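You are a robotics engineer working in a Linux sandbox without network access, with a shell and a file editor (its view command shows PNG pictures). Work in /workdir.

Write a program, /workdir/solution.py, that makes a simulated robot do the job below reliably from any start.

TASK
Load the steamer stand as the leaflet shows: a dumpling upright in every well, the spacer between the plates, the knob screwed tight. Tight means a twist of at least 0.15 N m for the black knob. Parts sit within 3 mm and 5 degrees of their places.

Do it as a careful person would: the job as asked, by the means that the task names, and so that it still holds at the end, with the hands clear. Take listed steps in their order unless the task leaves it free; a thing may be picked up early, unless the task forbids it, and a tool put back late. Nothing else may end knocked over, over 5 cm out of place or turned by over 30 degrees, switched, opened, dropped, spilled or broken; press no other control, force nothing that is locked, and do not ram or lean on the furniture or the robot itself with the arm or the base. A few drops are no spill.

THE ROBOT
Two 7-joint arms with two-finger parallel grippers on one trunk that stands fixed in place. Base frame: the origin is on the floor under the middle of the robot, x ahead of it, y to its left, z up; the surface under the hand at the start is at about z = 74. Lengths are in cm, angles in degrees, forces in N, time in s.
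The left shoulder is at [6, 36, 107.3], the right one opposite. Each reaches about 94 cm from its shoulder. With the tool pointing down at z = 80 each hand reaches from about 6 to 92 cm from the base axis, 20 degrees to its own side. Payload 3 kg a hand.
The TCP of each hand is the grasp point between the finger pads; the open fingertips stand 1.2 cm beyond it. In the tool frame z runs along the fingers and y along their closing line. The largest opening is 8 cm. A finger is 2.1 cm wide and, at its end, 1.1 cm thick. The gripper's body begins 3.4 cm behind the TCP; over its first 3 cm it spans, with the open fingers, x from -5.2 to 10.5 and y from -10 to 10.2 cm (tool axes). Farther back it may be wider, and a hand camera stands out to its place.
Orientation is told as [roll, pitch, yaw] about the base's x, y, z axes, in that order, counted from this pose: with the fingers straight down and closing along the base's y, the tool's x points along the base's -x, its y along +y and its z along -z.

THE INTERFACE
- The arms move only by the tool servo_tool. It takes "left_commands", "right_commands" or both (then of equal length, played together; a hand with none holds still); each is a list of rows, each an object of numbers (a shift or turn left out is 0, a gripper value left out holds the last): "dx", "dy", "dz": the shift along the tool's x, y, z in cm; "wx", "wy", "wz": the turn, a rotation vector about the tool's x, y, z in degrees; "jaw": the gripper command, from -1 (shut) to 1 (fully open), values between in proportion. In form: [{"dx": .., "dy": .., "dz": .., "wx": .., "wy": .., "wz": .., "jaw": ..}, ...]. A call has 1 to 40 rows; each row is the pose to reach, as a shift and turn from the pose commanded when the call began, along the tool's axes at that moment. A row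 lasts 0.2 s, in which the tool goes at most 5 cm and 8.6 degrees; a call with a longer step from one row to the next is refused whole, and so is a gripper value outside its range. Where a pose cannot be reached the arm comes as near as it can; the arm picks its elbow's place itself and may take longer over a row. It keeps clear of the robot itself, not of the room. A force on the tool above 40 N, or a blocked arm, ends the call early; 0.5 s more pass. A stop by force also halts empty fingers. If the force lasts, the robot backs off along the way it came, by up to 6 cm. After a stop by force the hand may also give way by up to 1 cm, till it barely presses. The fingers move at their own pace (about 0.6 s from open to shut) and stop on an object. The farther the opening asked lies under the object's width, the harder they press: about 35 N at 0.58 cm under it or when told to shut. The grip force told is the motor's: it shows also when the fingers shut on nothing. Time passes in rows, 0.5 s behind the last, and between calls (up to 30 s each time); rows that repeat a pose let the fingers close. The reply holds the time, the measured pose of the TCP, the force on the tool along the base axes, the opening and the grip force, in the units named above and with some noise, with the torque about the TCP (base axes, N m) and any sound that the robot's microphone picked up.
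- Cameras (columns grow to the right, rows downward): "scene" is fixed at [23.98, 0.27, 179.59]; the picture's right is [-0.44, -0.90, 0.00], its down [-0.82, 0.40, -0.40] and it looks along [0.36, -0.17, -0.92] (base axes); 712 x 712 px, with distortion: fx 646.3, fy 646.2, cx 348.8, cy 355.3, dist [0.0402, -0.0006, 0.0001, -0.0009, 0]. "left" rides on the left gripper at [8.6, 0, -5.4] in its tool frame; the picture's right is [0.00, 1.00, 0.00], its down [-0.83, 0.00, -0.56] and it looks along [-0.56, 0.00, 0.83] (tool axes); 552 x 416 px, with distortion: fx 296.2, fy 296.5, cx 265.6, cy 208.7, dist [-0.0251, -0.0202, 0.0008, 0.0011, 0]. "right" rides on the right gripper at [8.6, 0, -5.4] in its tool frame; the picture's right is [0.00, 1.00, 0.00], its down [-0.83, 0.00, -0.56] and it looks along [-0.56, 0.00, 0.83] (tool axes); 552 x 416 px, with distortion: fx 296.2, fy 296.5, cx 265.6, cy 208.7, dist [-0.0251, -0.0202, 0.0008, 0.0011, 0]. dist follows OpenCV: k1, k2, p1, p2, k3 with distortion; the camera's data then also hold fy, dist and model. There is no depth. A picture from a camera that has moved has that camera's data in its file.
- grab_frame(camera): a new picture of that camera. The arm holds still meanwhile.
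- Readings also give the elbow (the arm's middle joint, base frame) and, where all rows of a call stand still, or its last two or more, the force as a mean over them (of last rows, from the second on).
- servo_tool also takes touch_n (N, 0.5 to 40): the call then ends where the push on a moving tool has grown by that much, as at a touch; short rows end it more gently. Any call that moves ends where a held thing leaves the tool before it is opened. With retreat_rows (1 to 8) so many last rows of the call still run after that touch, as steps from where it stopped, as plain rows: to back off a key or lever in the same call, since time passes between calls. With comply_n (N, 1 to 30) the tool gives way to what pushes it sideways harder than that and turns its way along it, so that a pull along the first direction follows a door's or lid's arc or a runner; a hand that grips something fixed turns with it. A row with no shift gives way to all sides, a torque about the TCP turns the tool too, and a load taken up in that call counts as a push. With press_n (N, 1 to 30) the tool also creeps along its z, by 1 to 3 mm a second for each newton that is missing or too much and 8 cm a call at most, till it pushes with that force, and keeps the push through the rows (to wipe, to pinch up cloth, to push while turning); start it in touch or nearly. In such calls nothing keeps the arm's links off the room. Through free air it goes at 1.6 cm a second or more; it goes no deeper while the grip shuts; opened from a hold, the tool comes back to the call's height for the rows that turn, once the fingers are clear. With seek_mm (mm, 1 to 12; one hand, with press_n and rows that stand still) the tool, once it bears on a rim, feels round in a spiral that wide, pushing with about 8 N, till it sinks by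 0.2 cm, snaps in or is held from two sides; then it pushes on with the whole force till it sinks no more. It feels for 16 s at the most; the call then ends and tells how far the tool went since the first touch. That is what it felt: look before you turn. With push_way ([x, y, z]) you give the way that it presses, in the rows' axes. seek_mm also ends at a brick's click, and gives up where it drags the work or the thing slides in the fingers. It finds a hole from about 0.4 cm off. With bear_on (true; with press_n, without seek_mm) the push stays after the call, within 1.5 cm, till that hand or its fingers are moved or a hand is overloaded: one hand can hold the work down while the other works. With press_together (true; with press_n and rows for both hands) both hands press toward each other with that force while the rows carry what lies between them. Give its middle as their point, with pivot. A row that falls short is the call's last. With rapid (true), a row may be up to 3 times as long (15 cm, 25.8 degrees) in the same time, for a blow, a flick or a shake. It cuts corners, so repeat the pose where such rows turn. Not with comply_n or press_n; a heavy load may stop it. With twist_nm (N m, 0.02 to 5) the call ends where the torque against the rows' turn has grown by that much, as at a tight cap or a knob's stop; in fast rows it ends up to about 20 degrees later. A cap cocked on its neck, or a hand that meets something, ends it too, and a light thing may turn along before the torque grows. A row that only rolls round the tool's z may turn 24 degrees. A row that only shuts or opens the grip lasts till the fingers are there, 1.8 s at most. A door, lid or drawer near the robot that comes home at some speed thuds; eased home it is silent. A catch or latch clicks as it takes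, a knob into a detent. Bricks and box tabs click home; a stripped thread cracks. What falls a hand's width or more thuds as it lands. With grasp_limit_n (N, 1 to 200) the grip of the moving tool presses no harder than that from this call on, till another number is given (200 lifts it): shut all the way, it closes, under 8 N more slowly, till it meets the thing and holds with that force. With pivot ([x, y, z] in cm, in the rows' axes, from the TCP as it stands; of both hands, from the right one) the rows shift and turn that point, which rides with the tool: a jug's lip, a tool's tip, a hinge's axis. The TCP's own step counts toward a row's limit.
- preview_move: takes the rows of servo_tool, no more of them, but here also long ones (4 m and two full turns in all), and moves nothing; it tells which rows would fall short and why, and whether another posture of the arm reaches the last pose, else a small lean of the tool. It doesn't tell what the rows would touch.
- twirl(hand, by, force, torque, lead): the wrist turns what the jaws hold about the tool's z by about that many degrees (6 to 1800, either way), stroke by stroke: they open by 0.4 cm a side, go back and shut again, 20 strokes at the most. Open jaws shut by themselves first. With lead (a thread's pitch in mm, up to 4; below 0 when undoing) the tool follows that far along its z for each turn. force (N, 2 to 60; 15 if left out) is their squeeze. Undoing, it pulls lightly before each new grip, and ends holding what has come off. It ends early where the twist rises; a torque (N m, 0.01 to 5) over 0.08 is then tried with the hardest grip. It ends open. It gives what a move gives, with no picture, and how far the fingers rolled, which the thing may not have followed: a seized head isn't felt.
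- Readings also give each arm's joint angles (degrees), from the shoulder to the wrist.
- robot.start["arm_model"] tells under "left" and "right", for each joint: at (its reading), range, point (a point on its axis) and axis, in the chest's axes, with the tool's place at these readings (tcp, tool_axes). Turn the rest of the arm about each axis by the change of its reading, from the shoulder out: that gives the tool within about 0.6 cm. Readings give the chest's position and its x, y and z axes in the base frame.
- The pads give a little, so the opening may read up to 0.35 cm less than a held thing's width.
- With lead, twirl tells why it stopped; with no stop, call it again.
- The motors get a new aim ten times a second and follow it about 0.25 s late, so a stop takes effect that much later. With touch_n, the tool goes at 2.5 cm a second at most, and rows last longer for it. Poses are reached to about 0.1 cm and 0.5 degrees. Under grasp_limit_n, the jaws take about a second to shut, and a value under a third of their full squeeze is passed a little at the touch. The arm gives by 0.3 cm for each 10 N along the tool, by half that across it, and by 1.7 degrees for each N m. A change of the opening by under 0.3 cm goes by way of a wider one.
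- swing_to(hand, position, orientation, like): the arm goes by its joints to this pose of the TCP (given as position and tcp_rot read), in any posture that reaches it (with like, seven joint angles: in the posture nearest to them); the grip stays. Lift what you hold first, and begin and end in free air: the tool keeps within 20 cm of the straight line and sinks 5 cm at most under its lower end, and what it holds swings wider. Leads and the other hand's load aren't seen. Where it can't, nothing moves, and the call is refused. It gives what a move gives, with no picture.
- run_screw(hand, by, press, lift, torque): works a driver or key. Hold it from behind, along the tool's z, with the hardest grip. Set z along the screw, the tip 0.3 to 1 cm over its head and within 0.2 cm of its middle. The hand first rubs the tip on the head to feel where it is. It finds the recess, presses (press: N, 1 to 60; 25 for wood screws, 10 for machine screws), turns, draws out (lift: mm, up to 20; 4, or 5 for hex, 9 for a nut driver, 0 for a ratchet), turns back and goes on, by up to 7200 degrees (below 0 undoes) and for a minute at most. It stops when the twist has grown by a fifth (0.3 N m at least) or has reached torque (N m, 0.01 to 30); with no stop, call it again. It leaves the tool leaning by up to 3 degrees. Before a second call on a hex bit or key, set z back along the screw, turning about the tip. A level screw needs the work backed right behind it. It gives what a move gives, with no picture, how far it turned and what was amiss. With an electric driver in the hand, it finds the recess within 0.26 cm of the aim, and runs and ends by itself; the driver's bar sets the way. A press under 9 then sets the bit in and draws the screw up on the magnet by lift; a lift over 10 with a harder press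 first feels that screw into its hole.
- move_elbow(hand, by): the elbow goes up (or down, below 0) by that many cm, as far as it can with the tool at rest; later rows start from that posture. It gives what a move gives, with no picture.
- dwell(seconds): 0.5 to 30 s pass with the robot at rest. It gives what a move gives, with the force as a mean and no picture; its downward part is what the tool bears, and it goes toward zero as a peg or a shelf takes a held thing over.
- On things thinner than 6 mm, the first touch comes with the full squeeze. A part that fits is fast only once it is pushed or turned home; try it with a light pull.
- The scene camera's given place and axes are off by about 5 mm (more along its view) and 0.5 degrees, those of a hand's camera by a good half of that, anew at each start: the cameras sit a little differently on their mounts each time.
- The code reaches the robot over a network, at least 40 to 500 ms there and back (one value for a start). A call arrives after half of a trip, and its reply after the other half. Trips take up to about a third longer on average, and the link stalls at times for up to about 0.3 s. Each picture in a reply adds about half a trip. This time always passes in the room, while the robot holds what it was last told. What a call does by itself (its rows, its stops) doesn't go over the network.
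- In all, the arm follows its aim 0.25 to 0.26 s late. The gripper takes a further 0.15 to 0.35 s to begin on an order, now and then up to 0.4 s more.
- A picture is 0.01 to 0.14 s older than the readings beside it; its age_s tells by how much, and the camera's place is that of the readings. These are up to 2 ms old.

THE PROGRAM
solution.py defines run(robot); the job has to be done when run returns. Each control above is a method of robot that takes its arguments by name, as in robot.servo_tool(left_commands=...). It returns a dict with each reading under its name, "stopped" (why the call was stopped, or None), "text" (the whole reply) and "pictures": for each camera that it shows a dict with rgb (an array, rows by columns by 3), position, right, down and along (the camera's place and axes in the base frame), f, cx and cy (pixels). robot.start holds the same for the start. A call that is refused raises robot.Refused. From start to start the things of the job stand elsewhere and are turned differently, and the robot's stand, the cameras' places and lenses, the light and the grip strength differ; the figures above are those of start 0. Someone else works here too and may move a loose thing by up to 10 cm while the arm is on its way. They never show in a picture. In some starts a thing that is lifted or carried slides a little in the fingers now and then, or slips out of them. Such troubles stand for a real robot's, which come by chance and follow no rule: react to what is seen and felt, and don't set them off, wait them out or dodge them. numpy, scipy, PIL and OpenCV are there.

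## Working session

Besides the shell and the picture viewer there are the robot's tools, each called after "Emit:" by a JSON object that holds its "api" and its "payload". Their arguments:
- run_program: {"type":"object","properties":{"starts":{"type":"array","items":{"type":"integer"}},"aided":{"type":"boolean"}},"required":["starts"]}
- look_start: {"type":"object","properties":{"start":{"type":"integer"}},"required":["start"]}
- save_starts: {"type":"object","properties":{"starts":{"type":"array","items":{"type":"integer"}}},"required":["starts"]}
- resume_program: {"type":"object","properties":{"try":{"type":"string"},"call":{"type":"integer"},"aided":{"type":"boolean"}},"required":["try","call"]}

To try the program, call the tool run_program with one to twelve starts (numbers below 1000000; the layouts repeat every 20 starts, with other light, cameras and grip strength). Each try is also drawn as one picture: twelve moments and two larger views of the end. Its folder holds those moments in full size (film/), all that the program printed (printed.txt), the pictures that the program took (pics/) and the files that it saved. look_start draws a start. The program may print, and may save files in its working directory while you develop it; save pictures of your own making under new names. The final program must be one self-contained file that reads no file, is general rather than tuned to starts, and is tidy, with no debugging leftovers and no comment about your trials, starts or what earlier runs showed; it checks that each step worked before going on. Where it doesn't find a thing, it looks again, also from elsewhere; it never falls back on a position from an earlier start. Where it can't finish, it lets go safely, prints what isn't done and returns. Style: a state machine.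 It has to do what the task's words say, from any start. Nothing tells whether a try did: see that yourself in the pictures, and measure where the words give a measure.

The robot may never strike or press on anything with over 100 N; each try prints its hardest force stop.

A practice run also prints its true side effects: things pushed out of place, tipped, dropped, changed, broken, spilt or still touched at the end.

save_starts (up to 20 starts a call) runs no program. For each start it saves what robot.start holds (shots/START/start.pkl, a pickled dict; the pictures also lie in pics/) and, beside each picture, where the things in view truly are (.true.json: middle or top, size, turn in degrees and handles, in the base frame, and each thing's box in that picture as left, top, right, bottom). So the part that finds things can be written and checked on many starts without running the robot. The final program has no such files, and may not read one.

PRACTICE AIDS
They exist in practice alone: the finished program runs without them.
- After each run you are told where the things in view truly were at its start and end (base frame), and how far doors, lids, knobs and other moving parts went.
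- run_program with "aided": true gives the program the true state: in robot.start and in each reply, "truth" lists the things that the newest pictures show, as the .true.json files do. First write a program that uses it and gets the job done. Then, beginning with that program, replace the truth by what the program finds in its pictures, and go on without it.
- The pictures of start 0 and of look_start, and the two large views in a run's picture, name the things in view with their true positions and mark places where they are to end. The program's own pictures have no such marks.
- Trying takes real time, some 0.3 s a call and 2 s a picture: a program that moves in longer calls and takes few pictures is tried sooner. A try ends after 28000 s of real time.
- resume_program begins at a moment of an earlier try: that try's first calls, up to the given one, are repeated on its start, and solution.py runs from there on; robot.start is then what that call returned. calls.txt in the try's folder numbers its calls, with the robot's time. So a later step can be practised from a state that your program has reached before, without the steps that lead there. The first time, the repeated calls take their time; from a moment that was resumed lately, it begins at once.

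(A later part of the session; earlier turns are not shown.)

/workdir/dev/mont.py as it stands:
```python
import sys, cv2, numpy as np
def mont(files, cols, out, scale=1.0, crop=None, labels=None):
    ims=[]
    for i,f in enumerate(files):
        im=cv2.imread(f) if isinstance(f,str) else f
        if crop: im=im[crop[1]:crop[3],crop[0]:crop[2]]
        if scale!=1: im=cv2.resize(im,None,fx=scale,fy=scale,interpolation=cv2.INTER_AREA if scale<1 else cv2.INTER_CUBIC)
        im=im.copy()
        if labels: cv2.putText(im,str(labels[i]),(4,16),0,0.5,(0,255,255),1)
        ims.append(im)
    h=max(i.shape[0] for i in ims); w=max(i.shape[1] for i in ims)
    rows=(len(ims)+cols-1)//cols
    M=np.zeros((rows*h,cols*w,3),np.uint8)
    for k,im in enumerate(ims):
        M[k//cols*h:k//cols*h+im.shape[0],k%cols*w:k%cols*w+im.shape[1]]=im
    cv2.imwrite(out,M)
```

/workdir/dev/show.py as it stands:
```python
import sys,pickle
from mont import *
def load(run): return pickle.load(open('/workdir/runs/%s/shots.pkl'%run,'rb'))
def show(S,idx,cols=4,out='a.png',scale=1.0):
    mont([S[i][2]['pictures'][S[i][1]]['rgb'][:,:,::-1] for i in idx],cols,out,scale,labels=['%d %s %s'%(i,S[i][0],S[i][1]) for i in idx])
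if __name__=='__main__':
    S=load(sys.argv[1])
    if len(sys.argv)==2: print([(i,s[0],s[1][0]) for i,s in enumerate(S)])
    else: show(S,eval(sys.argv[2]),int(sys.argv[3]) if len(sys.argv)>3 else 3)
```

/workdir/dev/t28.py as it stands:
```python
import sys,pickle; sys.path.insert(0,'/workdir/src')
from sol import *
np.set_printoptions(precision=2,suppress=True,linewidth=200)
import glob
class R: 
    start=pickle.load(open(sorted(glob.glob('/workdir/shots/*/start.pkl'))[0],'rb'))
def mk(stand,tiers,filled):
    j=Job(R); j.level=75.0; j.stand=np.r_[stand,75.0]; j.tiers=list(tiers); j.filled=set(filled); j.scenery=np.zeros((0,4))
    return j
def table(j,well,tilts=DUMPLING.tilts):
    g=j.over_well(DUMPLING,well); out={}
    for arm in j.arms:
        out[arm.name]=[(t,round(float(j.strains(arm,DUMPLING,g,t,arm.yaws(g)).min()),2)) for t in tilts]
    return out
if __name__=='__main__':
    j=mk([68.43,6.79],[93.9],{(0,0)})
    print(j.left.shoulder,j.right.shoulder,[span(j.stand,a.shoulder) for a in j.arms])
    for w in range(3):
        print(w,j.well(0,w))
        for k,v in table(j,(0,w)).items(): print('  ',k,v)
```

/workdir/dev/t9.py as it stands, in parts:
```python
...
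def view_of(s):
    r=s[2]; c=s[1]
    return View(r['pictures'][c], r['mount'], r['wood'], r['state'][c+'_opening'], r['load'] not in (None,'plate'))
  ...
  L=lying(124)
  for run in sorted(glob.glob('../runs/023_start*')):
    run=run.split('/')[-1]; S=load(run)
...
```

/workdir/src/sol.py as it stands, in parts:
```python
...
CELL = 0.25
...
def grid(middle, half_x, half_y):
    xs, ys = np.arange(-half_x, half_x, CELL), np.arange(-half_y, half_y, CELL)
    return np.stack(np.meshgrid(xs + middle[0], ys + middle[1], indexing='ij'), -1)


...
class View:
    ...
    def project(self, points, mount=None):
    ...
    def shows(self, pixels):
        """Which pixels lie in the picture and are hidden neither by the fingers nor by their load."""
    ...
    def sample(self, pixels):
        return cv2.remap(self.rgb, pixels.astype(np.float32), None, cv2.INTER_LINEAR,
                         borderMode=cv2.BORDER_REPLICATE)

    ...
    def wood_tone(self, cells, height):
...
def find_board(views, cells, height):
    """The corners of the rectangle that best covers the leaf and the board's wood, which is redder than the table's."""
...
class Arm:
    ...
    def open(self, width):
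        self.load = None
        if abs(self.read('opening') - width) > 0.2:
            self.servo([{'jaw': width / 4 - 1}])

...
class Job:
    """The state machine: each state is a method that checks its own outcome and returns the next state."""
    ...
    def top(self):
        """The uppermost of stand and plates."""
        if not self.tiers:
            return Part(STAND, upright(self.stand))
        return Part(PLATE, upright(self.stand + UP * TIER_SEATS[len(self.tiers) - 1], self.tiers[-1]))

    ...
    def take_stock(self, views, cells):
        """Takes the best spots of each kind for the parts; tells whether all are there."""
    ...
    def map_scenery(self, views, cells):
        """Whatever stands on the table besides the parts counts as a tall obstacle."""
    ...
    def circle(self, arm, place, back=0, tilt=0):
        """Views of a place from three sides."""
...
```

Emit:
{"api": "run_program", "payload": {"starts": [60,61,62,63,64,65,66,67,68,69,70,71], "aided": true}}

```text
start 60: the program ran to its end; ended at 28 s after 12 calls; force stops 0; side effects: none; picture: runs/033_start60/film.png
truly, at the start (base frame, cm): steamer stand middle [55.6, -8.6, 81.4], turned -89.0 degrees; steamer plate middle [68.8, 8.6, 76.8], turned -89.0 degrees; rice dumpling middle [48.2, -25.3, 76.9], turned -134.0 degrees; rice dumpling middle [49.9, -34.2, 76.9], turned -52.0 degrees; rice dumpling middle [50.3, -45.1, 76.9], turned 175.0 degrees; steamer plate middle [52.2, 18.4, 76.8], turned -89.0 degrees; rice dumpling middle [59.8, -24.5, 76.9], turned -89.0 degrees; rice dumpling middle [61.8, -35.9, 76.9], turned -5.0 degrees; rice dumpling middle [60.0, -43.5, 76.9], turned -15.0 degrees; brass spacer middle [71.8, -24.4, 76.1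], turned -89.0 degrees; black knob middle [71.1, 26.6, 76.4], turned -89.0 degrees; brown board middle [60.5, -8.5, 74.5], turned -89.0 degrees
truly, at the end (base frame, cm): steamer stand middle [55.6, -8.6, 81.4], turned -89.0 degrees; steamer plate middle [68.8, 8.6, 76.8], turned -89.0 degrees; rice dumpling middle [48.2, -25.3, 76.9], turned -134.0 degrees; rice dumpling middle [49.9, -34.2, 76.9], turned -52.0 degrees; rice dumpling middle [50.3, -45.1, 76.9], turned 175.0 degrees; steamer plate middle [52.2, 18.4, 76.8], turned -89.0 degrees; rice dumpling middle [59.8, -24.5, 76.9], turned -89.0 degrees; rice dumpling middle [61.8, -35.9, 76.9], turned -5.0 degrees; rice dumpling middle [60.0, -43.5, 76.9], turned -15.0 degrees; brass spacer middle [71.8, -24.4, 76.1], turned -89.0 degrees; black knob middle [71.1, 26.6, 76.4], turned -89.0 degrees; orange t-shirt middle [53.8, 51.2, 77.8]; blue plastic basin middle [64.5, 50.7, 76.5], turned -90.0 degrees; checked towel middle [74.3, 51.5, 76.9]

start 61: the program ran to its end; ended at 30 s after 12 calls; force stops 0; side effects: none; picture: runs/033_start61/film.png
truly, at the start (base frame, cm): steamer stand middle [61.0, 2.0, 81.4], turned -90.0 degrees; steamer plate middle [74.5, 19.0, 76.8], turned -90.0 degrees; rice dumpling middle [53.1, -12.2, 76.9], turned 6.0 degrees; rice dumpling middle [53.8, -21.8, 76.9], turned -133.0 degrees; rice dumpling middle [53.1, -30.9, 76.9], turned 37.0 degrees; steamer plate middle [58.0, 29.0, 76.8], turned -90.0 degrees; rice dumpling middle [65.0, -14.0, 76.9], turned -90.0 degrees; rice dumpling middle [64.7, -21.8, 76.9], turned 121.0 degrees; rice dumpling middle [65.0, -33.0, 76.9], turned -16.0 degrees; brass spacer middle [77.0, -14.0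, 76.1], turned -90.0 degrees; black knob middle [77.0, 37.0, 76.4], turned -90.0 degrees; brown board middle [66.0, 2.0, 74.5], turned -90.0 degrees
truly, at the end (base frame, cm): steamer stand middle [61.0, 2.0, 81.4], turned -90.0 degrees; steamer plate middle [74.5, 19.0, 76.8], turned -90.0 degrees; rice dumpling middle [53.1, -12.2, 76.9], turned 6.0 degrees; rice dumpling middle [53.8, -21.8, 76.9], turned -133.0 degrees; rice dumpling middle [53.1, -30.9, 76.9], turned 37.0 degrees; steamer plate middle [58.0, 29.0, 76.8], turned -90.0 degrees; rice dumpling middle [65.0, -14.0, 76.9], turned -90.0 degrees; rice dumpling middle [64.7, -21.8, 76.9], turned 121.0 degrees; rice dumpling middle [65.0, -33.0, 76.9], turned -16.0 degrees; brass spacer middle [77.0, -14.0, 76.1], turned -90.0 degrees; black knob middle [77.0, 37.0, 76.4], turned -90.0 degrees; orange t-shirt middle [58.8, 61.2, 77.8]; blue plastic basin middle [69.5, 60.7, 76.5], turned -90.0 degrees; checked towel middle [79.3, 61.5, 76.9]

start 62: the program ran to its end; ended at 28 s after 12 calls; force stops 0; side effects: none; picture: runs/033_start62/film.png
truly, at the start (base frame, cm): steamer stand middle [66.2, 7.3, 81.4], turned -90.0 degrees; steamer plate middle [79.6, 24.4, 76.8], turned -90.0 degrees; rice dumpling middle [60.3, -8.7, 76.9], turned -90.0 degrees; rice dumpling middle [60.3, -18.2, 76.9], turned -53.0 degrees; rice dumpling middle [60.4, -27.7, 76.9], turned -16.0 degrees; steamer plate middle [63.1, 34.3, 76.8], turned -90.0 degrees; rice dumpling middle [68.9, -7.3, 76.9], turned 145.0 degrees; rice dumpling middle [70.3, -18.2, 76.9], turned -53.0 degrees; rice dumpling middle [70.4, -27.7, 76.9], turned -16.0 degrees; brass spacer middle [80.0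, -7.1, 76.1], turned -8.0 degrees; black knob middle [80.8, 37.5, 76.4], turned 52.0 degrees; brown board middle [71.2, 7.3, 74.5], turned -90.0 degrees
truly, at the end (base frame, cm): steamer stand middle [66.2, 7.3, 81.4], turned -90.0 degrees; steamer plate middle [79.6, 24.4, 76.8], turned -90.0 degrees; rice dumpling middle [60.3, -8.7, 76.9], turned -90.0 degrees; rice dumpling middle [60.3, -18.2, 76.9], turned -53.0 degrees; rice dumpling middle [60.4, -27.7, 76.9], turned -16.0 degrees; steamer plate middle [63.1, 34.3, 76.8], turned -90.0 degrees; rice dumpling middle [68.9, -7.3, 76.9], turned 145.0 degrees; rice dumpling middle [70.3, -18.2, 76.9], turned -53.0 degrees; rice dumpling middle [70.4, -27.7, 76.9], turned -16.0 degrees; brass spacer middle [80.0, -7.1, 76.1], turned -8.0 degrees; black knob middle [80.8, 37.5, 76.4], turned 52.0 degrees; orange t-shirt middle [63.8, 66.2, 77.8]; blue plastic basin middle [74.5, 65.7, 76.5], turned -90.0 degrees; checked towel middle [84.3, 66.5, 76.9]

start 63: the program ran to its end; ended at 30 s after 12 calls; force stops 0; side effects: none; picture: runs/033_start63/film.png
truly, at the start (base frame, cm): steamer stand middle [56.0, -3.0, 81.4], turned -90.0 degrees; steamer plate middle [69.5, 14.0, 76.8], turned -90.0 degrees; rice dumpling middle [50.0, -19.0, 76.9], turned -90.0 degrees; rice dumpling middle [50.0, -28.5, 76.9], turned -53.0 degrees; rice dumpling middle [50.0, -38.0, 76.9], turned -16.0 degrees; steamer plate middle [53.0, 24.0, 76.8], turned -90.0 degrees; rice dumpling middle [60.0, -19.0, 76.9], turned -90.0 degrees; rice dumpling middle [60.0, -28.5, 76.9], turned -53.0 degrees; rice dumpling middle [60.0, -38.0, 76.9], turned -16.0 degrees; brass spacer middle [72.0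, -19.0, 76.1], turned -90.0 degrees; black knob middle [72.0, 32.0, 76.4], turned -90.0 degrees; brown board middle [61.0, -3.0, 74.5], turned -90.0 degrees; steamer stand leaflet middle [92.3, -23.2, 87.3], turned -97.0 degrees
truly, at the end (base frame, cm): steamer stand middle [56.0, -3.0, 81.4], turned -90.0 degrees; steamer plate middle [69.5, 14.0, 76.8], turned -90.0 degrees; rice dumpling middle [50.0, -19.0, 76.9], turned -90.0 degrees; rice dumpling middle [50.0, -28.5, 76.9], turned -53.0 degrees; rice dumpling middle [50.0, -38.0, 76.9], turned -16.0 degrees; steamer plate middle [53.0, 24.0, 76.8], turned -90.0 degrees; rice dumpling middle [60.0, -19.0, 76.9], turned -90.0 degrees; rice dumpling middle [60.0, -28.5, 76.9], turned -53.0 degrees; rice dumpling middle [60.0, -38.0, 76.9], turned -16.0 degrees; brass spacer middle [72.0, -19.0, 76.1], turned -90.0 degrees; black knob middle [72.0, 32.0, 76.4], turned -90.0 degrees; orange t-shirt middle [53.8, 56.2, 77.8]; blue plastic basin middle [64.5, 55.7, 76.5], turned -90.0 degrees; checked towel middle [74.3, 56.5, 76.9]

start 64: the program ran to its end; ended at 113 s after 32 calls; force stops 0; side effects: none; picture: runs/033_start64/film.png
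truly, at the start (base frame, cm): steamer stand middle [71.7, 1.9, 81.4], turned -90.0 degrees; steamer plate middle [85.1, 18.9, 76.8], turned -90.0 degrees; rice dumpling middle [65.7, -14.2, 76.9], turned -90.0 degrees; rice dumpling middle [65.4, -25.6, 76.9], turned 130.0 degrees; rice dumpling middle [65.8, -33.2, 76.9], turned -16.0 degrees; steamer plate middle [68.6, 28.9, 76.8], turned -90.0 degrees; rice dumpling middle [75.7, -14.1, 76.9], turned -90.0 degrees; rice dumpling middle [75.8, -23.6, 76.9], turned -53.0 degrees; rice dumpling middle [75.8, -33.1, 76.9], turned -16.0 degrees; brass spacer middle [87.7, -14.1, 76.1], turned -90.0 degrees; black knob middle [86.3, 34.1, 76.4], turned -111.0 degrees; brown board middle [76.7, 1.9, 74.5], turned -90.0 degrees
truly, at the end (base frame, cm): steamer stand middle [71.7, 1.9, 81.4], turned -90.0 degrees; steamer plate middle [85.1, 18.9, 76.8], turned -90.0 degrees; rice dumpling middle [65.7, -14.2, 76.9], turned -90.0 degrees; rice dumpling middle [65.4, -25.6, 76.9], turned 130.0 degrees; rice dumpling middle [65.8, -33.2, 76.9], turned -16.0 degrees; steamer plate middle [68.6, 28.9, 76.8], turned -90.0 degrees; rice dumpling middle [75.7, -14.1, 76.9], turned -90.0 degrees; rice dumpling middle [75.8, -23.6, 76.9], turned -53.0 degrees; rice dumpling middle [75.8, -33.1, 76.9], turned -16.0 degrees; brass spacer middle [87.7, -14.1, 76.1], turned -90.0 degrees; black knob middle [86.3, 34.1, 76.4], turned -111.0 degrees; orange t-shirt middle [68.9, 61.2, 77.8]; blue plastic basin middle [79.5, 60.7, 76.5], turned -90.0 degrees; checked towel middle [89.3, 61.5, 76.9]

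start 65: the program ran to its end; ended at 28 s after 12 calls; force stops 0; side effects: none; picture: runs/033_start65/film.png
truly, at the start (base frame, cm): steamer stand middle [66.6, 5.8, 81.4], turned -137.0 degrees; steamer plate middle [81.4, 23.7, 76.8], turned 4.0 degrees; rice dumpling middle [60.0, -9.0, 76.9], turned -90.0 degrees; rice dumpling middle [60.0, -18.5, 76.9], turned -53.0 degrees; rice dumpling middle [60.0, -28.0, 76.9], turned -16.0 degrees; steamer plate middle [63.0, 34.0, 76.8], turned -90.0 degrees; rice dumpling middle [70.0, -9.0, 76.9], turned -90.0 degrees; rice dumpling middle [70.0, -16.9, 76.9], turned -30.0 degrees; rice dumpling middle [70.0, -28.0, 76.9], turned -16.0 degrees; brass spacer middle [81.0, -7.1, 76.1], turned 76.0 degrees; black knob middle [80.9, 41.8, 76.4], turned -15.0 degrees; brown board middle [71.0, 7.0, 74.5], turned -90.0 degrees
truly, at the end (base frame, cm): steamer stand middle [66.6, 5.8, 81.4], turned -137.0 degrees; steamer plate middle [81.4, 23.7, 76.8], turned 4.0 degrees; rice dumpling middle [60.0, -9.0, 76.9], turned -90.0 degrees; rice dumpling middle [60.0, -18.5, 76.9], turned -53.0 degrees; rice dumpling middle [60.0, -28.0, 76.9], turned -16.0 degrees; steamer plate middle [63.0, 34.0, 76.8], turned -90.0 degrees; rice dumpling middle [70.0, -9.0, 76.9], turned -90.0 degrees; rice dumpling middle [70.0, -16.9, 76.9], turned -30.0 degrees; rice dumpling middle [70.0, -28.0, 76.9], turned -16.0 degrees; brass spacer middle [81.0, -7.1, 76.1], turned 76.0 degrees; black knob middle [80.9, 41.8, 76.4], turned -15.0 degrees; orange t-shirt middle [63.9, 66.2, 77.8]; blue plastic basin middle [74.5, 65.7, 76.5], turned -90.0 degrees; checked towel middle [84.3, 66.5, 76.9]

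start 66: the program ran to its end; ended at 31 s after 12 calls; force stops 0; side effects: none; picture: runs/033_start66/film.png
truly, at the start (base frame, cm): steamer stand middle [61.2, 7.7, 81.4], turned -90.0 degrees; steamer plate middle [74.7, 24.7, 76.8], turned -90.0 degrees; rice dumpling middle [55.2, -8.3, 76.9], turned -90.0 degrees; rice dumpling middle [56.3, -17.4, 76.9], turned -57.0 degrees; rice dumpling middle [55.2, -27.3, 76.9], turned -16.0 degrees; steamer plate middle [58.2, 34.7, 76.8], turned -90.0 degrees; rice dumpling middle [65.2, -8.3, 76.9], turned -90.0 degrees; rice dumpling middle [65.2, -17.8, 76.9], turned -53.0 degrees; rice dumpling middle [66.3, -26.2, 76.9], turned 33.0 degrees; brass spacer middle [78.8, -7.1, 76.1], turned -120.0 degrees; black knob middle [77.9, 37.6, 76.4], turned 104.0 degrees; brown board middle [66.2, 7.7, 74.5], turned -90.0 degrees
truly, at the end (base frame, cm): steamer stand middle [61.2, 7.7, 81.4], turned -90.0 degrees; steamer plate middle [74.7, 24.7, 76.8], turned -90.0 degrees; rice dumpling middle [55.2, -8.3, 76.9], turned -90.0 degrees; rice dumpling middle [56.3, -17.4, 76.9], turned -57.0 degrees; rice dumpling middle [55.2, -27.3, 76.9], turned -16.0 degrees; steamer plate middle [58.2, 34.7, 76.8], turned -90.0 degrees; rice dumpling middle [65.2, -8.3, 76.9], turned -90.0 degrees; rice dumpling middle [65.2, -17.8, 76.9], turned -53.0 degrees; rice dumpling middle [66.3, -26.2, 76.9], turned 33.0 degrees; brass spacer middle [78.8, -7.1, 76.1], turned -120.0 degrees; black knob middle [77.9, 37.6, 76.4], turned 104.0 degrees; orange t-shirt middle [58.8, 66.2, 77.8]; blue plastic basin middle [69.5, 65.7, 76.5], turned -90.0 degrees; checked towel middle [79.3, 66.5, 76.9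]

start 67: the program ran to its end; ended at 32 s after 12 calls; force stops 0; side effects: none; picture: runs/033_start67/film.png
truly, at the start (base frame, cm): steamer stand middle [62.9, 5.0, 81.4], turned -118.0 degrees; steamer plate middle [74.5, 24.0, 76.8], turned -90.0 degrees; rice dumpling middle [55.0, -9.0, 76.9], turned -90.0 degrees; rice dumpling middle [55.0, -18.5, 76.9], turned -53.0 degrees; rice dumpling middle [55.3, -26.5, 76.9], turned 151.0 degrees; steamer plate middle [58.0, 34.0, 76.8], turned -90.0 degrees; rice dumpling middle [65.0, -9.0, 76.9], turned -90.0 degrees; rice dumpling middle [65.0, -18.5, 76.9], turned -53.0 degrees; rice dumpling middle [66.1, -27.1, 76.9], turned 82.0 degrees; brass spacer middle [77.0, -9.0, 76.1], turned -90.0 degrees; black knob middle [77.0, 42.0, 76.4], turned -90.0 degrees; brown board middle [66.0, 7.0, 74.5], turned -90.0 degrees
truly, at the end (base frame, cm): steamer stand middle [62.9, 5.0, 81.4], turned -118.0 degrees; steamer plate middle [74.5, 24.0, 76.8], turned -90.0 degrees; rice dumpling middle [55.0, -9.0, 76.9], turned -90.0 degrees; rice dumpling middle [55.0, -18.5, 76.9], turned -53.0 degrees; rice dumpling middle [55.3, -26.5, 76.9], turned 151.0 degrees; steamer plate middle [58.0, 34.0, 76.8], turned -90.0 degrees; rice dumpling middle [65.0, -9.0, 76.9], turned -90.0 degrees; rice dumpling middle [65.0, -18.5, 76.9], turned -53.0 degrees; rice dumpling middle [66.1, -27.1, 76.9], turned 82.0 degrees; brass spacer middle [77.0, -9.0, 76.1], turned -90.0 degrees; black knob middle [77.0, 42.0, 76.4], turned -90.0 degrees; orange t-shirt middle [58.9, 66.2, 77.8]; blue plastic basin middle [69.5, 65.7, 76.5], turned -90.0 degrees; checked towel middle [79.3, 66.5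, 76.9]

start 68: the program ran to its end; ended at 27 s after 12 calls; force stops 0; side effects: none; picture: runs/033_start68/film.png
truly, at the start (base frame, cm): steamer stand middle [67.0, -4.9, 81.4], turned 162.0 degrees; steamer plate middle [79.5, 14.0, 76.8], turned -90.0 degrees; rice dumpling middle [61.1, -19.2, 76.9], turned -36.0 degrees; rice dumpling middle [60.0, -28.5, 76.9], turned -53.0 degrees; rice dumpling middle [60.0, -38.0, 76.9], turned -16.0 degrees; steamer plate middle [63.0, 24.0, 76.8], turned -90.0 degrees; rice dumpling middle [70.0, -19.0, 76.9], turned -90.0 degrees; rice dumpling middle [69.6, -29.5, 76.9], turned -20.0 degrees; rice dumpling middle [70.0, -38.0, 76.9], turned -16.0 degrees; brass spacer middle [79.4, -19.9, 76.1], turned -31.0 degrees; black knob middle [80.4, 29.3, 76.4], turned 171.0 degrees; brown board middle [71.0, -3.0, 74.5], turned -90.0 degrees
truly, at the end (base frame, cm): steamer stand middle [67.0, -4.9, 81.4], turned 162.0 degrees; steamer plate middle [79.5, 14.0, 76.8], turned -90.0 degrees; rice dumpling middle [61.1, -19.2, 76.9], turned -36.0 degrees; rice dumpling middle [60.0, -28.5, 76.9], turned -53.0 degrees; rice dumpling middle [60.0, -38.0, 76.9], turned -16.0 degrees; steamer plate middle [63.0, 24.0, 76.8], turned -90.0 degrees; rice dumpling middle [70.0, -19.0, 76.9], turned -90.0 degrees; rice dumpling middle [69.6, -29.5, 76.9], turned -20.0 degrees; rice dumpling middle [70.0, -38.0, 76.9], turned -16.0 degrees; brass spacer middle [79.4, -19.9, 76.1], turned -31.0 degrees; black knob middle [80.4, 29.3, 76.4], turned 171.0 degrees; orange t-shirt middle [63.8, 56.2, 77.8]; blue plastic basin middle [74.5, 55.7, 76.5], turned -90.0 degrees; checked towel middle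 [84.3, 56.5, 76.9]

start 69: the program ran to its end; ended at 30 s after 12 calls; force stops 0; side effects: none; picture: runs/033_start69/film.png
truly, at the start (base frame, cm): steamer stand middle [61.0, 12.0, 81.4], turned -90.0 degrees; steamer plate middle [74.5, 29.0, 76.8], turned -90.0 degrees; rice dumpling middle [55.0, -4.0, 76.9], turned -90.0 degrees; rice dumpling middle [55.0, -13.5, 76.9], turned -53.0 degrees; rice dumpling middle [57.0, -24.7, 76.9], turned 108.0 degrees; steamer plate middle [58.0, 39.0, 76.8], turned -90.0 degrees; rice dumpling middle [65.0, -4.0, 76.9], turned -90.0 degrees; rice dumpling middle [65.0, -13.5, 76.9], turned -53.0 degrees; rice dumpling middle [65.0, -23.0, 76.9], turned -16.0 degrees; brass spacer middle [77.0, -4.0, 76.1], turned -90.0 degrees; black knob middle [78.6, 41.2, 76.4], turned 174.0 degrees; brown board middle [66.0, 12.0, 74.5], turned -90.0 degrees
truly, at the end (base frame, cm): steamer stand middle [61.0, 12.0, 81.4], turned -90.0 degrees; steamer plate middle [74.5, 29.0, 76.8], turned -90.0 degrees; rice dumpling middle [55.0, -4.0, 76.9], turned -90.0 degrees; rice dumpling middle [55.0, -13.5, 76.9], turned -53.0 degrees; rice dumpling middle [57.0, -24.7, 76.9], turned 108.0 degrees; steamer plate middle [58.0, 39.0, 76.8], turned -90.0 degrees; rice dumpling middle [65.0, -4.0, 76.9], turned -90.0 degrees; rice dumpling middle [65.0, -13.5, 76.9], turned -53.0 degrees; rice dumpling middle [65.0, -23.0, 76.9], turned -16.0 degrees; brass spacer middle [77.0, -4.0, 76.1], turned -90.0 degrees; black knob middle [78.6, 41.2, 76.4], turned 174.0 degrees; orange t-shirt middle [58.8, 71.2, 77.8]; blue plastic basin middle [69.5, 70.7, 76.5], turned -90.0 degrees; checked towel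 middle [79.3, 71.5, 76.9]

start 70: the program ran to its end; ended at 28 s after 12 calls; force stops 0; side effects: none; picture: runs/033_start70/film.png
truly, at the start (base frame, cm): steamer stand middle [51.0, 2.0, 81.4], turned -90.0 degrees; steamer plate middle [64.5, 19.0, 76.8], turned -90.0 degrees; rice dumpling middle [45.0, -14.0, 76.9], turned -90.0 degrees; rice dumpling middle [45.0, -23.5, 76.9], turned -53.0 degrees; rice dumpling middle [46.6, -33.1, 76.9], turned -119.0 degrees; steamer plate middle [48.0, 29.0, 76.8], turned -90.0 degrees; rice dumpling middle [56.5, -15.7, 76.9], turned 70.0 degrees; rice dumpling middle [55.0, -23.5, 76.9], turned -53.0 degrees; rice dumpling middle [55.0, -33.0, 76.9], turned -16.0 degrees; brass spacer middle [68.4, -14.4, 76.1], turned 86.0 degrees; black knob middle [67.0, 37.0, 76.4], turned -90.0 degrees; brown board middle [56.0, 2.0, 74.5], turned -90.0 degrees; steamer stand leaflet middle [86.5, -14.5, 87.3], turned -95.0 degrees
truly, at the end (base frame, cm): steamer stand middle [51.0, 2.0, 81.4], turned -90.0 degrees; steamer plate middle [64.5, 19.0, 76.8], turned -90.0 degrees; rice dumpling middle [45.0, -14.0, 76.9], turned -90.0 degrees; rice dumpling middle [45.0, -23.5, 76.9], turned -53.0 degrees; rice dumpling middle [46.6, -33.1, 76.9], turned -119.0 degrees; steamer plate middle [48.0, 29.0, 76.8], turned -90.0 degrees; rice dumpling middle [56.5, -15.7, 76.9], turned 70.0 degrees; rice dumpling middle [55.0, -23.5, 76.9], turned -53.0 degrees; rice dumpling middle [55.0, -33.0, 76.9], turned -16.0 degrees; brass spacer middle [68.4, -14.4, 76.1], turned 86.0 degrees; black knob middle [67.0, 37.0, 76.4], turned -90.0 degrees; orange t-shirt middle [48.9, 61.2, 77.8];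 blue plastic basin middle [59.5, 60.7, 76.5], turned -90.0 degrees; checked towel middle [69.3, 61.5, 76.9]

start 71: the program ran to its end; ended at 32 s after 12 calls; force stops 0; side effects: none; picture: runs/033_start71/film.png
truly, at the start (base frame, cm): steamer stand middle [56.0, 2.0, 81.4], turned -90.0 degrees; steamer plate middle [69.5, 19.0, 76.8], turned -90.0 degrees; rice dumpling middle [49.2, -15.2, 76.9], turned -36.0 degrees; rice dumpling middle [50.0, -23.5, 76.9], turned -53.0 degrees; rice dumpling middle [50.0, -33.0, 76.9], turned -16.0 degrees; steamer plate middle [53.0, 29.0, 76.8], turned -90.0 degrees; rice dumpling middle [61.8, -14.3, 76.9], turned -148.0 degrees; rice dumpling middle [60.0, -23.5, 76.9], turned -53.0 degrees; rice dumpling middle [61.1, -34.1, 76.9], turned 79.0 degrees; brass spacer middle [72.0, -14.0, 76.1], turned -90.0 degrees; black knob middle [71.8, 38.7, 76.4], turned -136.0 degrees; brown board middle [61.0, 2.0, 74.5], turned -90.0 degrees
truly, at the end (base frame, cm): steamer stand middle [56.0, 2.0, 81.4], turned -90.0 degrees; steamer plate middle [69.5, 19.0, 76.8], turned -90.0 degrees; rice dumpling middle [49.2, -15.2, 76.9], turned -36.0 degrees; rice dumpling middle [50.0, -23.5, 76.9], turned -53.0 degrees; rice dumpling middle [50.0, -33.0, 76.9], turned -16.0 degrees; steamer plate middle [53.0, 29.0, 76.8], turned -90.0 degrees; rice dumpling middle [61.8, -14.3, 76.9], turned -148.0 degrees; rice dumpling middle [60.0, -23.5, 76.9], turned -53.0 degrees; rice dumpling middle [61.1, -34.1, 76.9], turned 79.0 degrees; brass spacer middle [72.0, -14.0, 76.1], turned -90.0 degrees; black knob middle [71.8, 38.7, 76.4], turned -136.0 degrees; orange t-shirt middle [53.8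, 61.2, 77.8]; blue plastic basin middle [64.5, 60.7, 76.5], turned -90.0 degrees; checked towel middle [74.3, 61.5, 76.9]
```

```bash
cd /workdir/dev; grep -h SURVEY -A0 ../runs/033_start64/log.txt | cut -c1-600; cat > t29.py <<'E'
import sys,pickle,glob; sys.path.insert(0,'/workdir/src')
from t28 import *
from t9 import view_of
from show import load
from mont import mont
def replay(run):
    S=load(run); j=Job(R); cells=grid((55+12,0),42,68); views=[]; woods={}; done=[]
    for s in [s for s in S if s[0].startswith('begin')]:
        v=view_of(s)
        if s[1] not in woods: woods[s[1]]=v.wood_tone(cells,j.level)
        v.wood=woods[s[1]]; views.append(v)
        if len(views)%2==0:
            j.board=find_board(views,cells,j.level); done.append(j.take_stock(views,cells))
            if done[-1] and len(views)>2: break
    j.map_scenery(views,cells)
    return j,views,cells,done
def draw(j,views,cells):
    acc=0;n=0
    for v in views:
        px=v.project(np.c_[cells.reshape(-1,2),np.full(cells.size//2,j.level)]); seen=v.shows(px).reshape(cells.shape[:2])[...,None]
        acc=acc+v.sample(px.reshape(cells.shape))*seen; n=n+seen
    im=np.uint8(np.clip(acc/np.maximum(n,1)*1.3,0,255))[:,:,::-1].copy()
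    ij=lambda p: tuple(int(x) for x in ((np.array(p[:2])-cells[0,0])/CELL)[::-1])
    cv2.polylines(im,[np.array([ij(p) for p in j.board])],True,(0,255,255),1)
    for p in np.unique(j.scenery[:,:2],axis=0): cv2.circle(im,ij(p),3,(0,0,255),-1)
    for p in j.loose+[j.top()]: cv2.circle(im,ij(p.pose),int(p.kind.radius/CELL),(255,255,0),1)
    return im[::-1,::-1].copy()
if __name__=='__main__':
    runs=[r.split('/')[-1] for g in sys.argv[1:] for r in sorted(glob.glob('../runs/'+g))]
    ims=[]
    for run in runs:
        j,views,cells,done=replay(run); ims.append(draw(j,views,cells)); print(run,done,len(j.loose),len(j.scenery))
    mont(ims,4,'a.png',0.8,labels=runs)
E
python t29.py '033*' '032_start4[0-7]'
```

```text
 113.1 SURVEY [71.75  2.   74.5 ] [('dumpling', array([ 65.75, -14.  ])), ('dumpling', array([ 75.75, -14.75])), ('dumpling', array([ 75.5, -24. ])), ('dumpling', array([ 40. , -33.5])), ('dumpling', array([ 65.25, -26.25])), ('dumpling', array([ 43.5 , -32.25]))]
033_start60 [True, True] 10 1413
033_start61 [True, True] 10 2241
033_start62 [True, True] 10 1971
033_start63 [True, True] 10 1386
033_start64 [False, False, False, False, False, False] 6 1683
033_start65 [True, True] 10 1917
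033_start66 [True, True] 10 2889
033_start67 [True, True] 10 2691
033_start68 [True, True] 10 2151
033_start69 [True, True] 10 2034
033_start70 [True, True] 10 1980
033_start71 [True, True] 10 2061
032_start40 [True, True] 10 1386
032_start41 [True, True] 10 2826
032_start42 [True, True] 10 2475
032_start43 [True, True] 10 1377
032_start44 [True, True] 10 2511
032_start45 [True, True] 10 1899
032_start46 [True, True] 10 1980
032_start47 [True, True] 10 2115
```

View /workdir/dev/a.png

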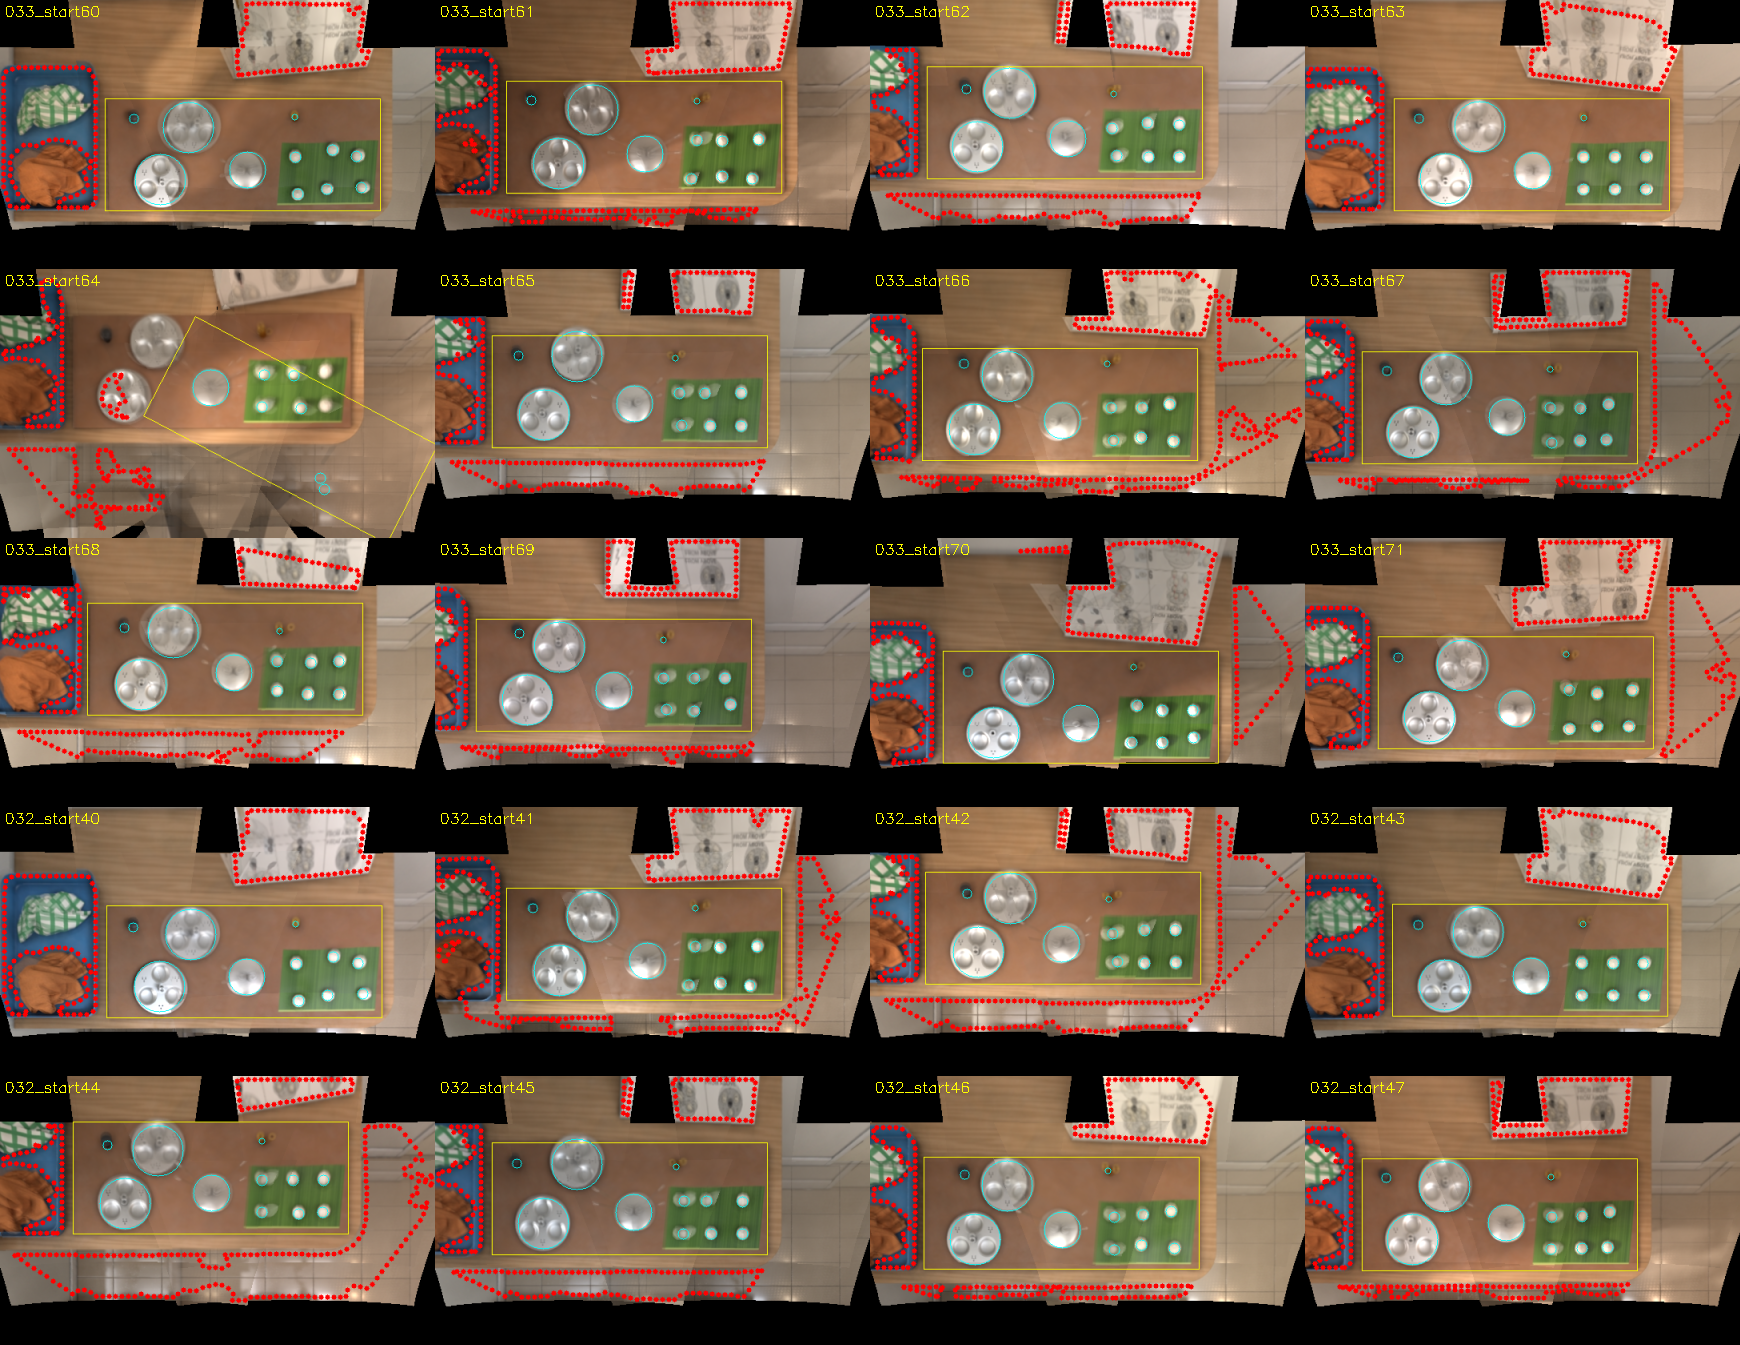

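```bash
cd /workdir/dev; cat > t30.py <<'E'
import sys,pickle,glob,json; sys.path.insert(0,'/workdir/src')
from t28 import *
from t9 import view_of
from show import load
BOARDS={}
for i in range(20):
    for k in (i,i+20,i+40):
        for c in ('scene','left','right'):
            for t in json.load(open('/workdir/shots/%d/pics/000_%s.true.json'%(k,c)))['things']:
                if t['name']=='brown board': BOARDS[i]=np.array(t['centre'][:2])
def first_views(run):
    S=load(run); return [(s[1],view_of(s)) for s in S if s[0].startswith('begin')]
def runs_(*g): return [r.split('/')[-1] for x in g for r in sorted(glob.glob('../runs/'+x))]
if __name__=='__main__':
  cells=grid((67,0),42,68)
  for run in runs_('033*','032*'):
    b=BOARDS[int(run.split('start')[1])%20]; rel=cells-b
    for c,v in first_views(run)[:2]:
        tones,seen=v.tones(cells,74.5)
        board=seen&(abs(rel[...,0])<16)&(abs(rel[...,1])<42)&(tones[...,0]>0.15)
        table=seen&(rel[...,0]>19)&(rel[...,0]<40)&(rel[...,1]>5)&(rel[...,1]<40)
        floor=seen&(rel[...,0]<-24)
        m=lambda k:np.median(tones[k],0) if k.sum()>50 else np.zeros(3)
        B=m(board)
        print(run,c[0],'board',B,'table',m(table)-B,'floor',m(floor)-B,int(floor.sum()/16),'est',v.wood_tone(cells,74.5)-B)
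E
python t30.py
```

```text
033_start60 l board [0.37 0.32 4.33] table [-0.05  0.09  0.14] floor [-0.37 -0.32 -4.33] 0 est [-0.04  0.05  0.04]
033_start60 r board [0.35 0.32 4.21] table [-0.06  0.07  0.15] floor [-0.35 -0.32 -4.21] 0 est [-0.02  0.01  0.03]
033_start61 l board [0.4  0.35 4.31] table [-0.07  0.05 -0.17] floor [-0.21 -0.16  0.02] 295 est [-0.04  0.02 -0.14]
033_start61 r board [0.43 0.37 4.17] table [-0.43 -0.37 -4.17] floor [-0.21 -0.14 -0.12] 278 est [-0.01  0.    0.04]
033_start62 l board [0.32 0.28 4.45] table [-0.06  0.07  0.09] floor [-0.22 -0.16  0.22] 694 est [-0.03  0.01  0.04]
033_start62 r board [0.33 0.25 4.42] table [-0.33 -0.25 -4.42] floor [-0.21 -0.15  0.4 ] 678 est [-0.03  0.    0.07]
033_start63 l board [0.36 0.31 4.47] table [-0.05  0.08  0.05] floor [-0.36 -0.31 -4.47] 0 est [-0.04  0.04  0.01]
033_start63 r board [0.39 0.33 4.32] table [-0.07  0.06  0.13] floor [-0.39 -0.33 -4.32] 0 est [-0.02  0.01  0.04]
033_start64 l board [0.38 0.35 4.37] table [-0.09  0.03  0.03] floor [-0.24 -0.18  0.15] 1100 est [-0.04  0.01  0.01]
033_start64 r board [0.42 0.37 4.31] table [-0.42 -0.37 -4.31] floor [-0.22 -0.16  0.17] 1109 est [-0.21 -0.14  0.18]
033_start65 l board [0.3  0.25 4.39] table [-0.06  0.06  0.08] floor [-0.21 -0.15  0.24] 657 est [-0.03  0.02  0.03]
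033_start65 r board [0.31 0.27 4.32] table [-0.31 -0.27 -4.32] floor [-0.21 -0.14  0.37] 689 est [-0.02  0.01  0.06]
033_start66 l board [0.36 0.35 4.31] table [-0.08  0.03 -0.05] floor [-0.2  -0.13  0.21] 263 est [-0.04  0.01 -0.02]
033_start66 r board [0.34 0.34 4.38] table [-0.34 -0.34 -4.38] floor [-0.19 -0.11  0.25] 273 est [-0.01  0.01  0.01]
033_start67 l board [0.31 0.26 4.37] table [-0.06  0.06  0.11] floor [-0.19 -0.1   0.18] 280 est [-0.03  0.02  0.05]
033_start67 r board [0.32 0.29 4.08] table [-0.32 -0.29 -4.08] floor [-0.2  -0.12  0.09] 268 est [-0.03  0.01  0.04]
033_start68 l board [0.34 0.28 4.34] table [-0.07  0.05  0.18] floor [-0.22 -0.14  0.48] 657 est [-0.04  0.02  0.09]
033_start68 r board [0.33 0.29 4.34] table [-0.33 -0.29 -4.34] floor [-0.21 -0.14  0.44] 689 est [-0.01  0.01  0.02]
033_start69 l board [0.33 0.24 4.48] table [-0.06  0.06  0.07] floor [-0.19 -0.1   0.05] 300 est [-0.03  0.02  0.03]
033_start69 r board [0.33 0.24 4.19] table [-0.33 -0.24 -4.19] floor [-0.21 -0.13 -0.09] 279 est [-0.03  0.01  0.02]
033_start70 l board [0.32 0.25 4.28] table [-0.07  0.06  0.08] floor [-0.32 -0.25 -4.28] 0 est [-0.03  0.03  0.03]
033_start70 r board [0.35 0.29 4.15] table [-0.07  0.05  0.08] floor [-0.35 -0.29 -4.15] 0 est [-0.02  0.02  0.03]
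033_start71 l board [0.33 0.26 4.39] table [-0.05  0.08  0.06] floor [-0.33 -0.26 -4.39] 0 est [-0.04  0.03  0.02]
033_start71 r board [0.41 0.34 4.31] table [-0.06  0.06  0.1 ] floor [-0.41 -0.34 -4.31] 0 est [-0.03  0.01  0.03]
032_start40 l board [0.28 0.21 4.49] table [-0.06  0.07  0.09] floor [-0.28 -0.21 -4.49] 0 est [-0.05  0.04  0.02]
032_start40 r board [0.33 0.23 4.48] table [-0.07  0.05  0.1 ] floor [-0.33 -0.23 -4.48] 0 est [-0.02  0.01  0.04]
032_start41 l board [0.3  0.27 4.36] table [-0.05  0.07 -0.06] floor [-0.2  -0.13  0.06] 286 est [-0.03  0.03 -0.03]
032_start41 r board [0.32 0.26 4.38] table [-0.32 -0.26 -4.38] floor [-0.18 -0.1   0.16] 284 est [-0.01  0.02 -0.  ]
032_start42 l board [0.35 0.31 4.46] table [-0.06  0.06  0.08] floor [-0.23 -0.18  0.24] 695 est [-0.03  0.01  0.05]
032_start42 r board [0.35 0.29 4.37] table [-0.35 -0.29 -4.37] floor [-0.21 -0.14  0.29] 678 est [-0.03  0.    0.07]
032_start43 l board [0.31 0.27 4.21] table [-0.06  0.06  0.12] floor [-0.31 -0.27 -4.21] 0 est [-0.05  0.03  0.04]
032_start43 r board [0.32 0.3  4.33] table [-0.07  0.05  0.12] floor [-0.32 -0.3  -4.33] 0 est [-0.02  0.    0.03]
032_start44 l board [0.32 0.27 4.28] table [-0.06  0.06  0.11] floor [-0.22 -0.16  0.23] 1116 est [-0.03  0.02  0.06]
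032_start44 r board [0.35 0.28 4.36] table [-0.35 -0.28 -4.36] floor [-0.2  -0.13  0.3 ] 1126 est [-0.02  0.01  0.09]
032_start45 l board [0.29 0.24 4.31] table [-0.07  0.05  0.03] floor [-0.22 -0.16  0.31] 663 est [-0.03  0.02  0.02]
032_start45 r board [0.33 0.27 4.11] table [-0.33 -0.27 -4.11] floor [-0.22 -0.15  0.27] 657 est [-0.03  0.01  0.07]
032_start46 l board [0.32 0.27 4.3 ] table [-0.06  0.06  0.15] floor [-0.22 -0.16  0.12] 294 est [-0.04  0.02  0.06]
032_start46 r board [0.34 0.33 4.5 ] table [-0.34 -0.33 -4.5 ] floor [-0.2  -0.14  0.16] 294 est [-0.02 -0.    0.02]
032_start47 l board [0.38 0.31 4.34] table [-0.07  0.05  0.11] floor [-0.19 -0.12  0.18] 265 est [-0.03  0.02  0.05]
032_start47 r board [0.41 0.35 4.13] table [-0.41 -0.35 -4.13] floor [-0.2  -0.13 -0.  ] 283 est [-0.02  0.01  0.04]
032_start48 l board [0.35 0.29 4.44] table [-0.06  0.06  0.14] floor [-0.23 -0.19  0.21] 652 est [-0.03  0.02  0.05]
032_start48 r board [0.35 0.27 4.36] table [-0.35 -0.27 -4.36] floor [-0.21 -0.14  0.39] 632 est [-0.01 -0.    0.03]
032_start49 l board [0.31 0.29 4.28] table [-0.06  0.07  0.07] floor [-0.2  -0.13  0.17] 256 est [-0.03  0.01  0.03]
032_start49 r board [0.34 0.29 4.28] table [-0.34 -0.29 -4.28] floor [-0.2  -0.14  0.22] 281 est [-0.03  0.01  0.03]
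032_start50 l board [0.37 0.28 4.35] table [-0.05  0.09  0.06] floor [-0.37 -0.28 -4.35] 0 est [-0.03  0.05 -0.  ]
032_start50 r board [0.44 0.3  4.3 ] table [-0.05  0.08  0.12] floor [-0.44 -0.3  -4.3 ] 0 est [-0.02  0.02  0.02]
032_start51 l board [0.31 0.26 4.46] table [-0.06  0.07  0.09] floor [-0.31 -0.26 -4.46] 0 est [-0.04  0.03  0.03]
032_start51 r board [0.32 0.28 4.38] table [-0.06  0.05  0.16] floor [-0.32 -0.28 -4.38] 0 est [-0.03  0.01  0.04]
```

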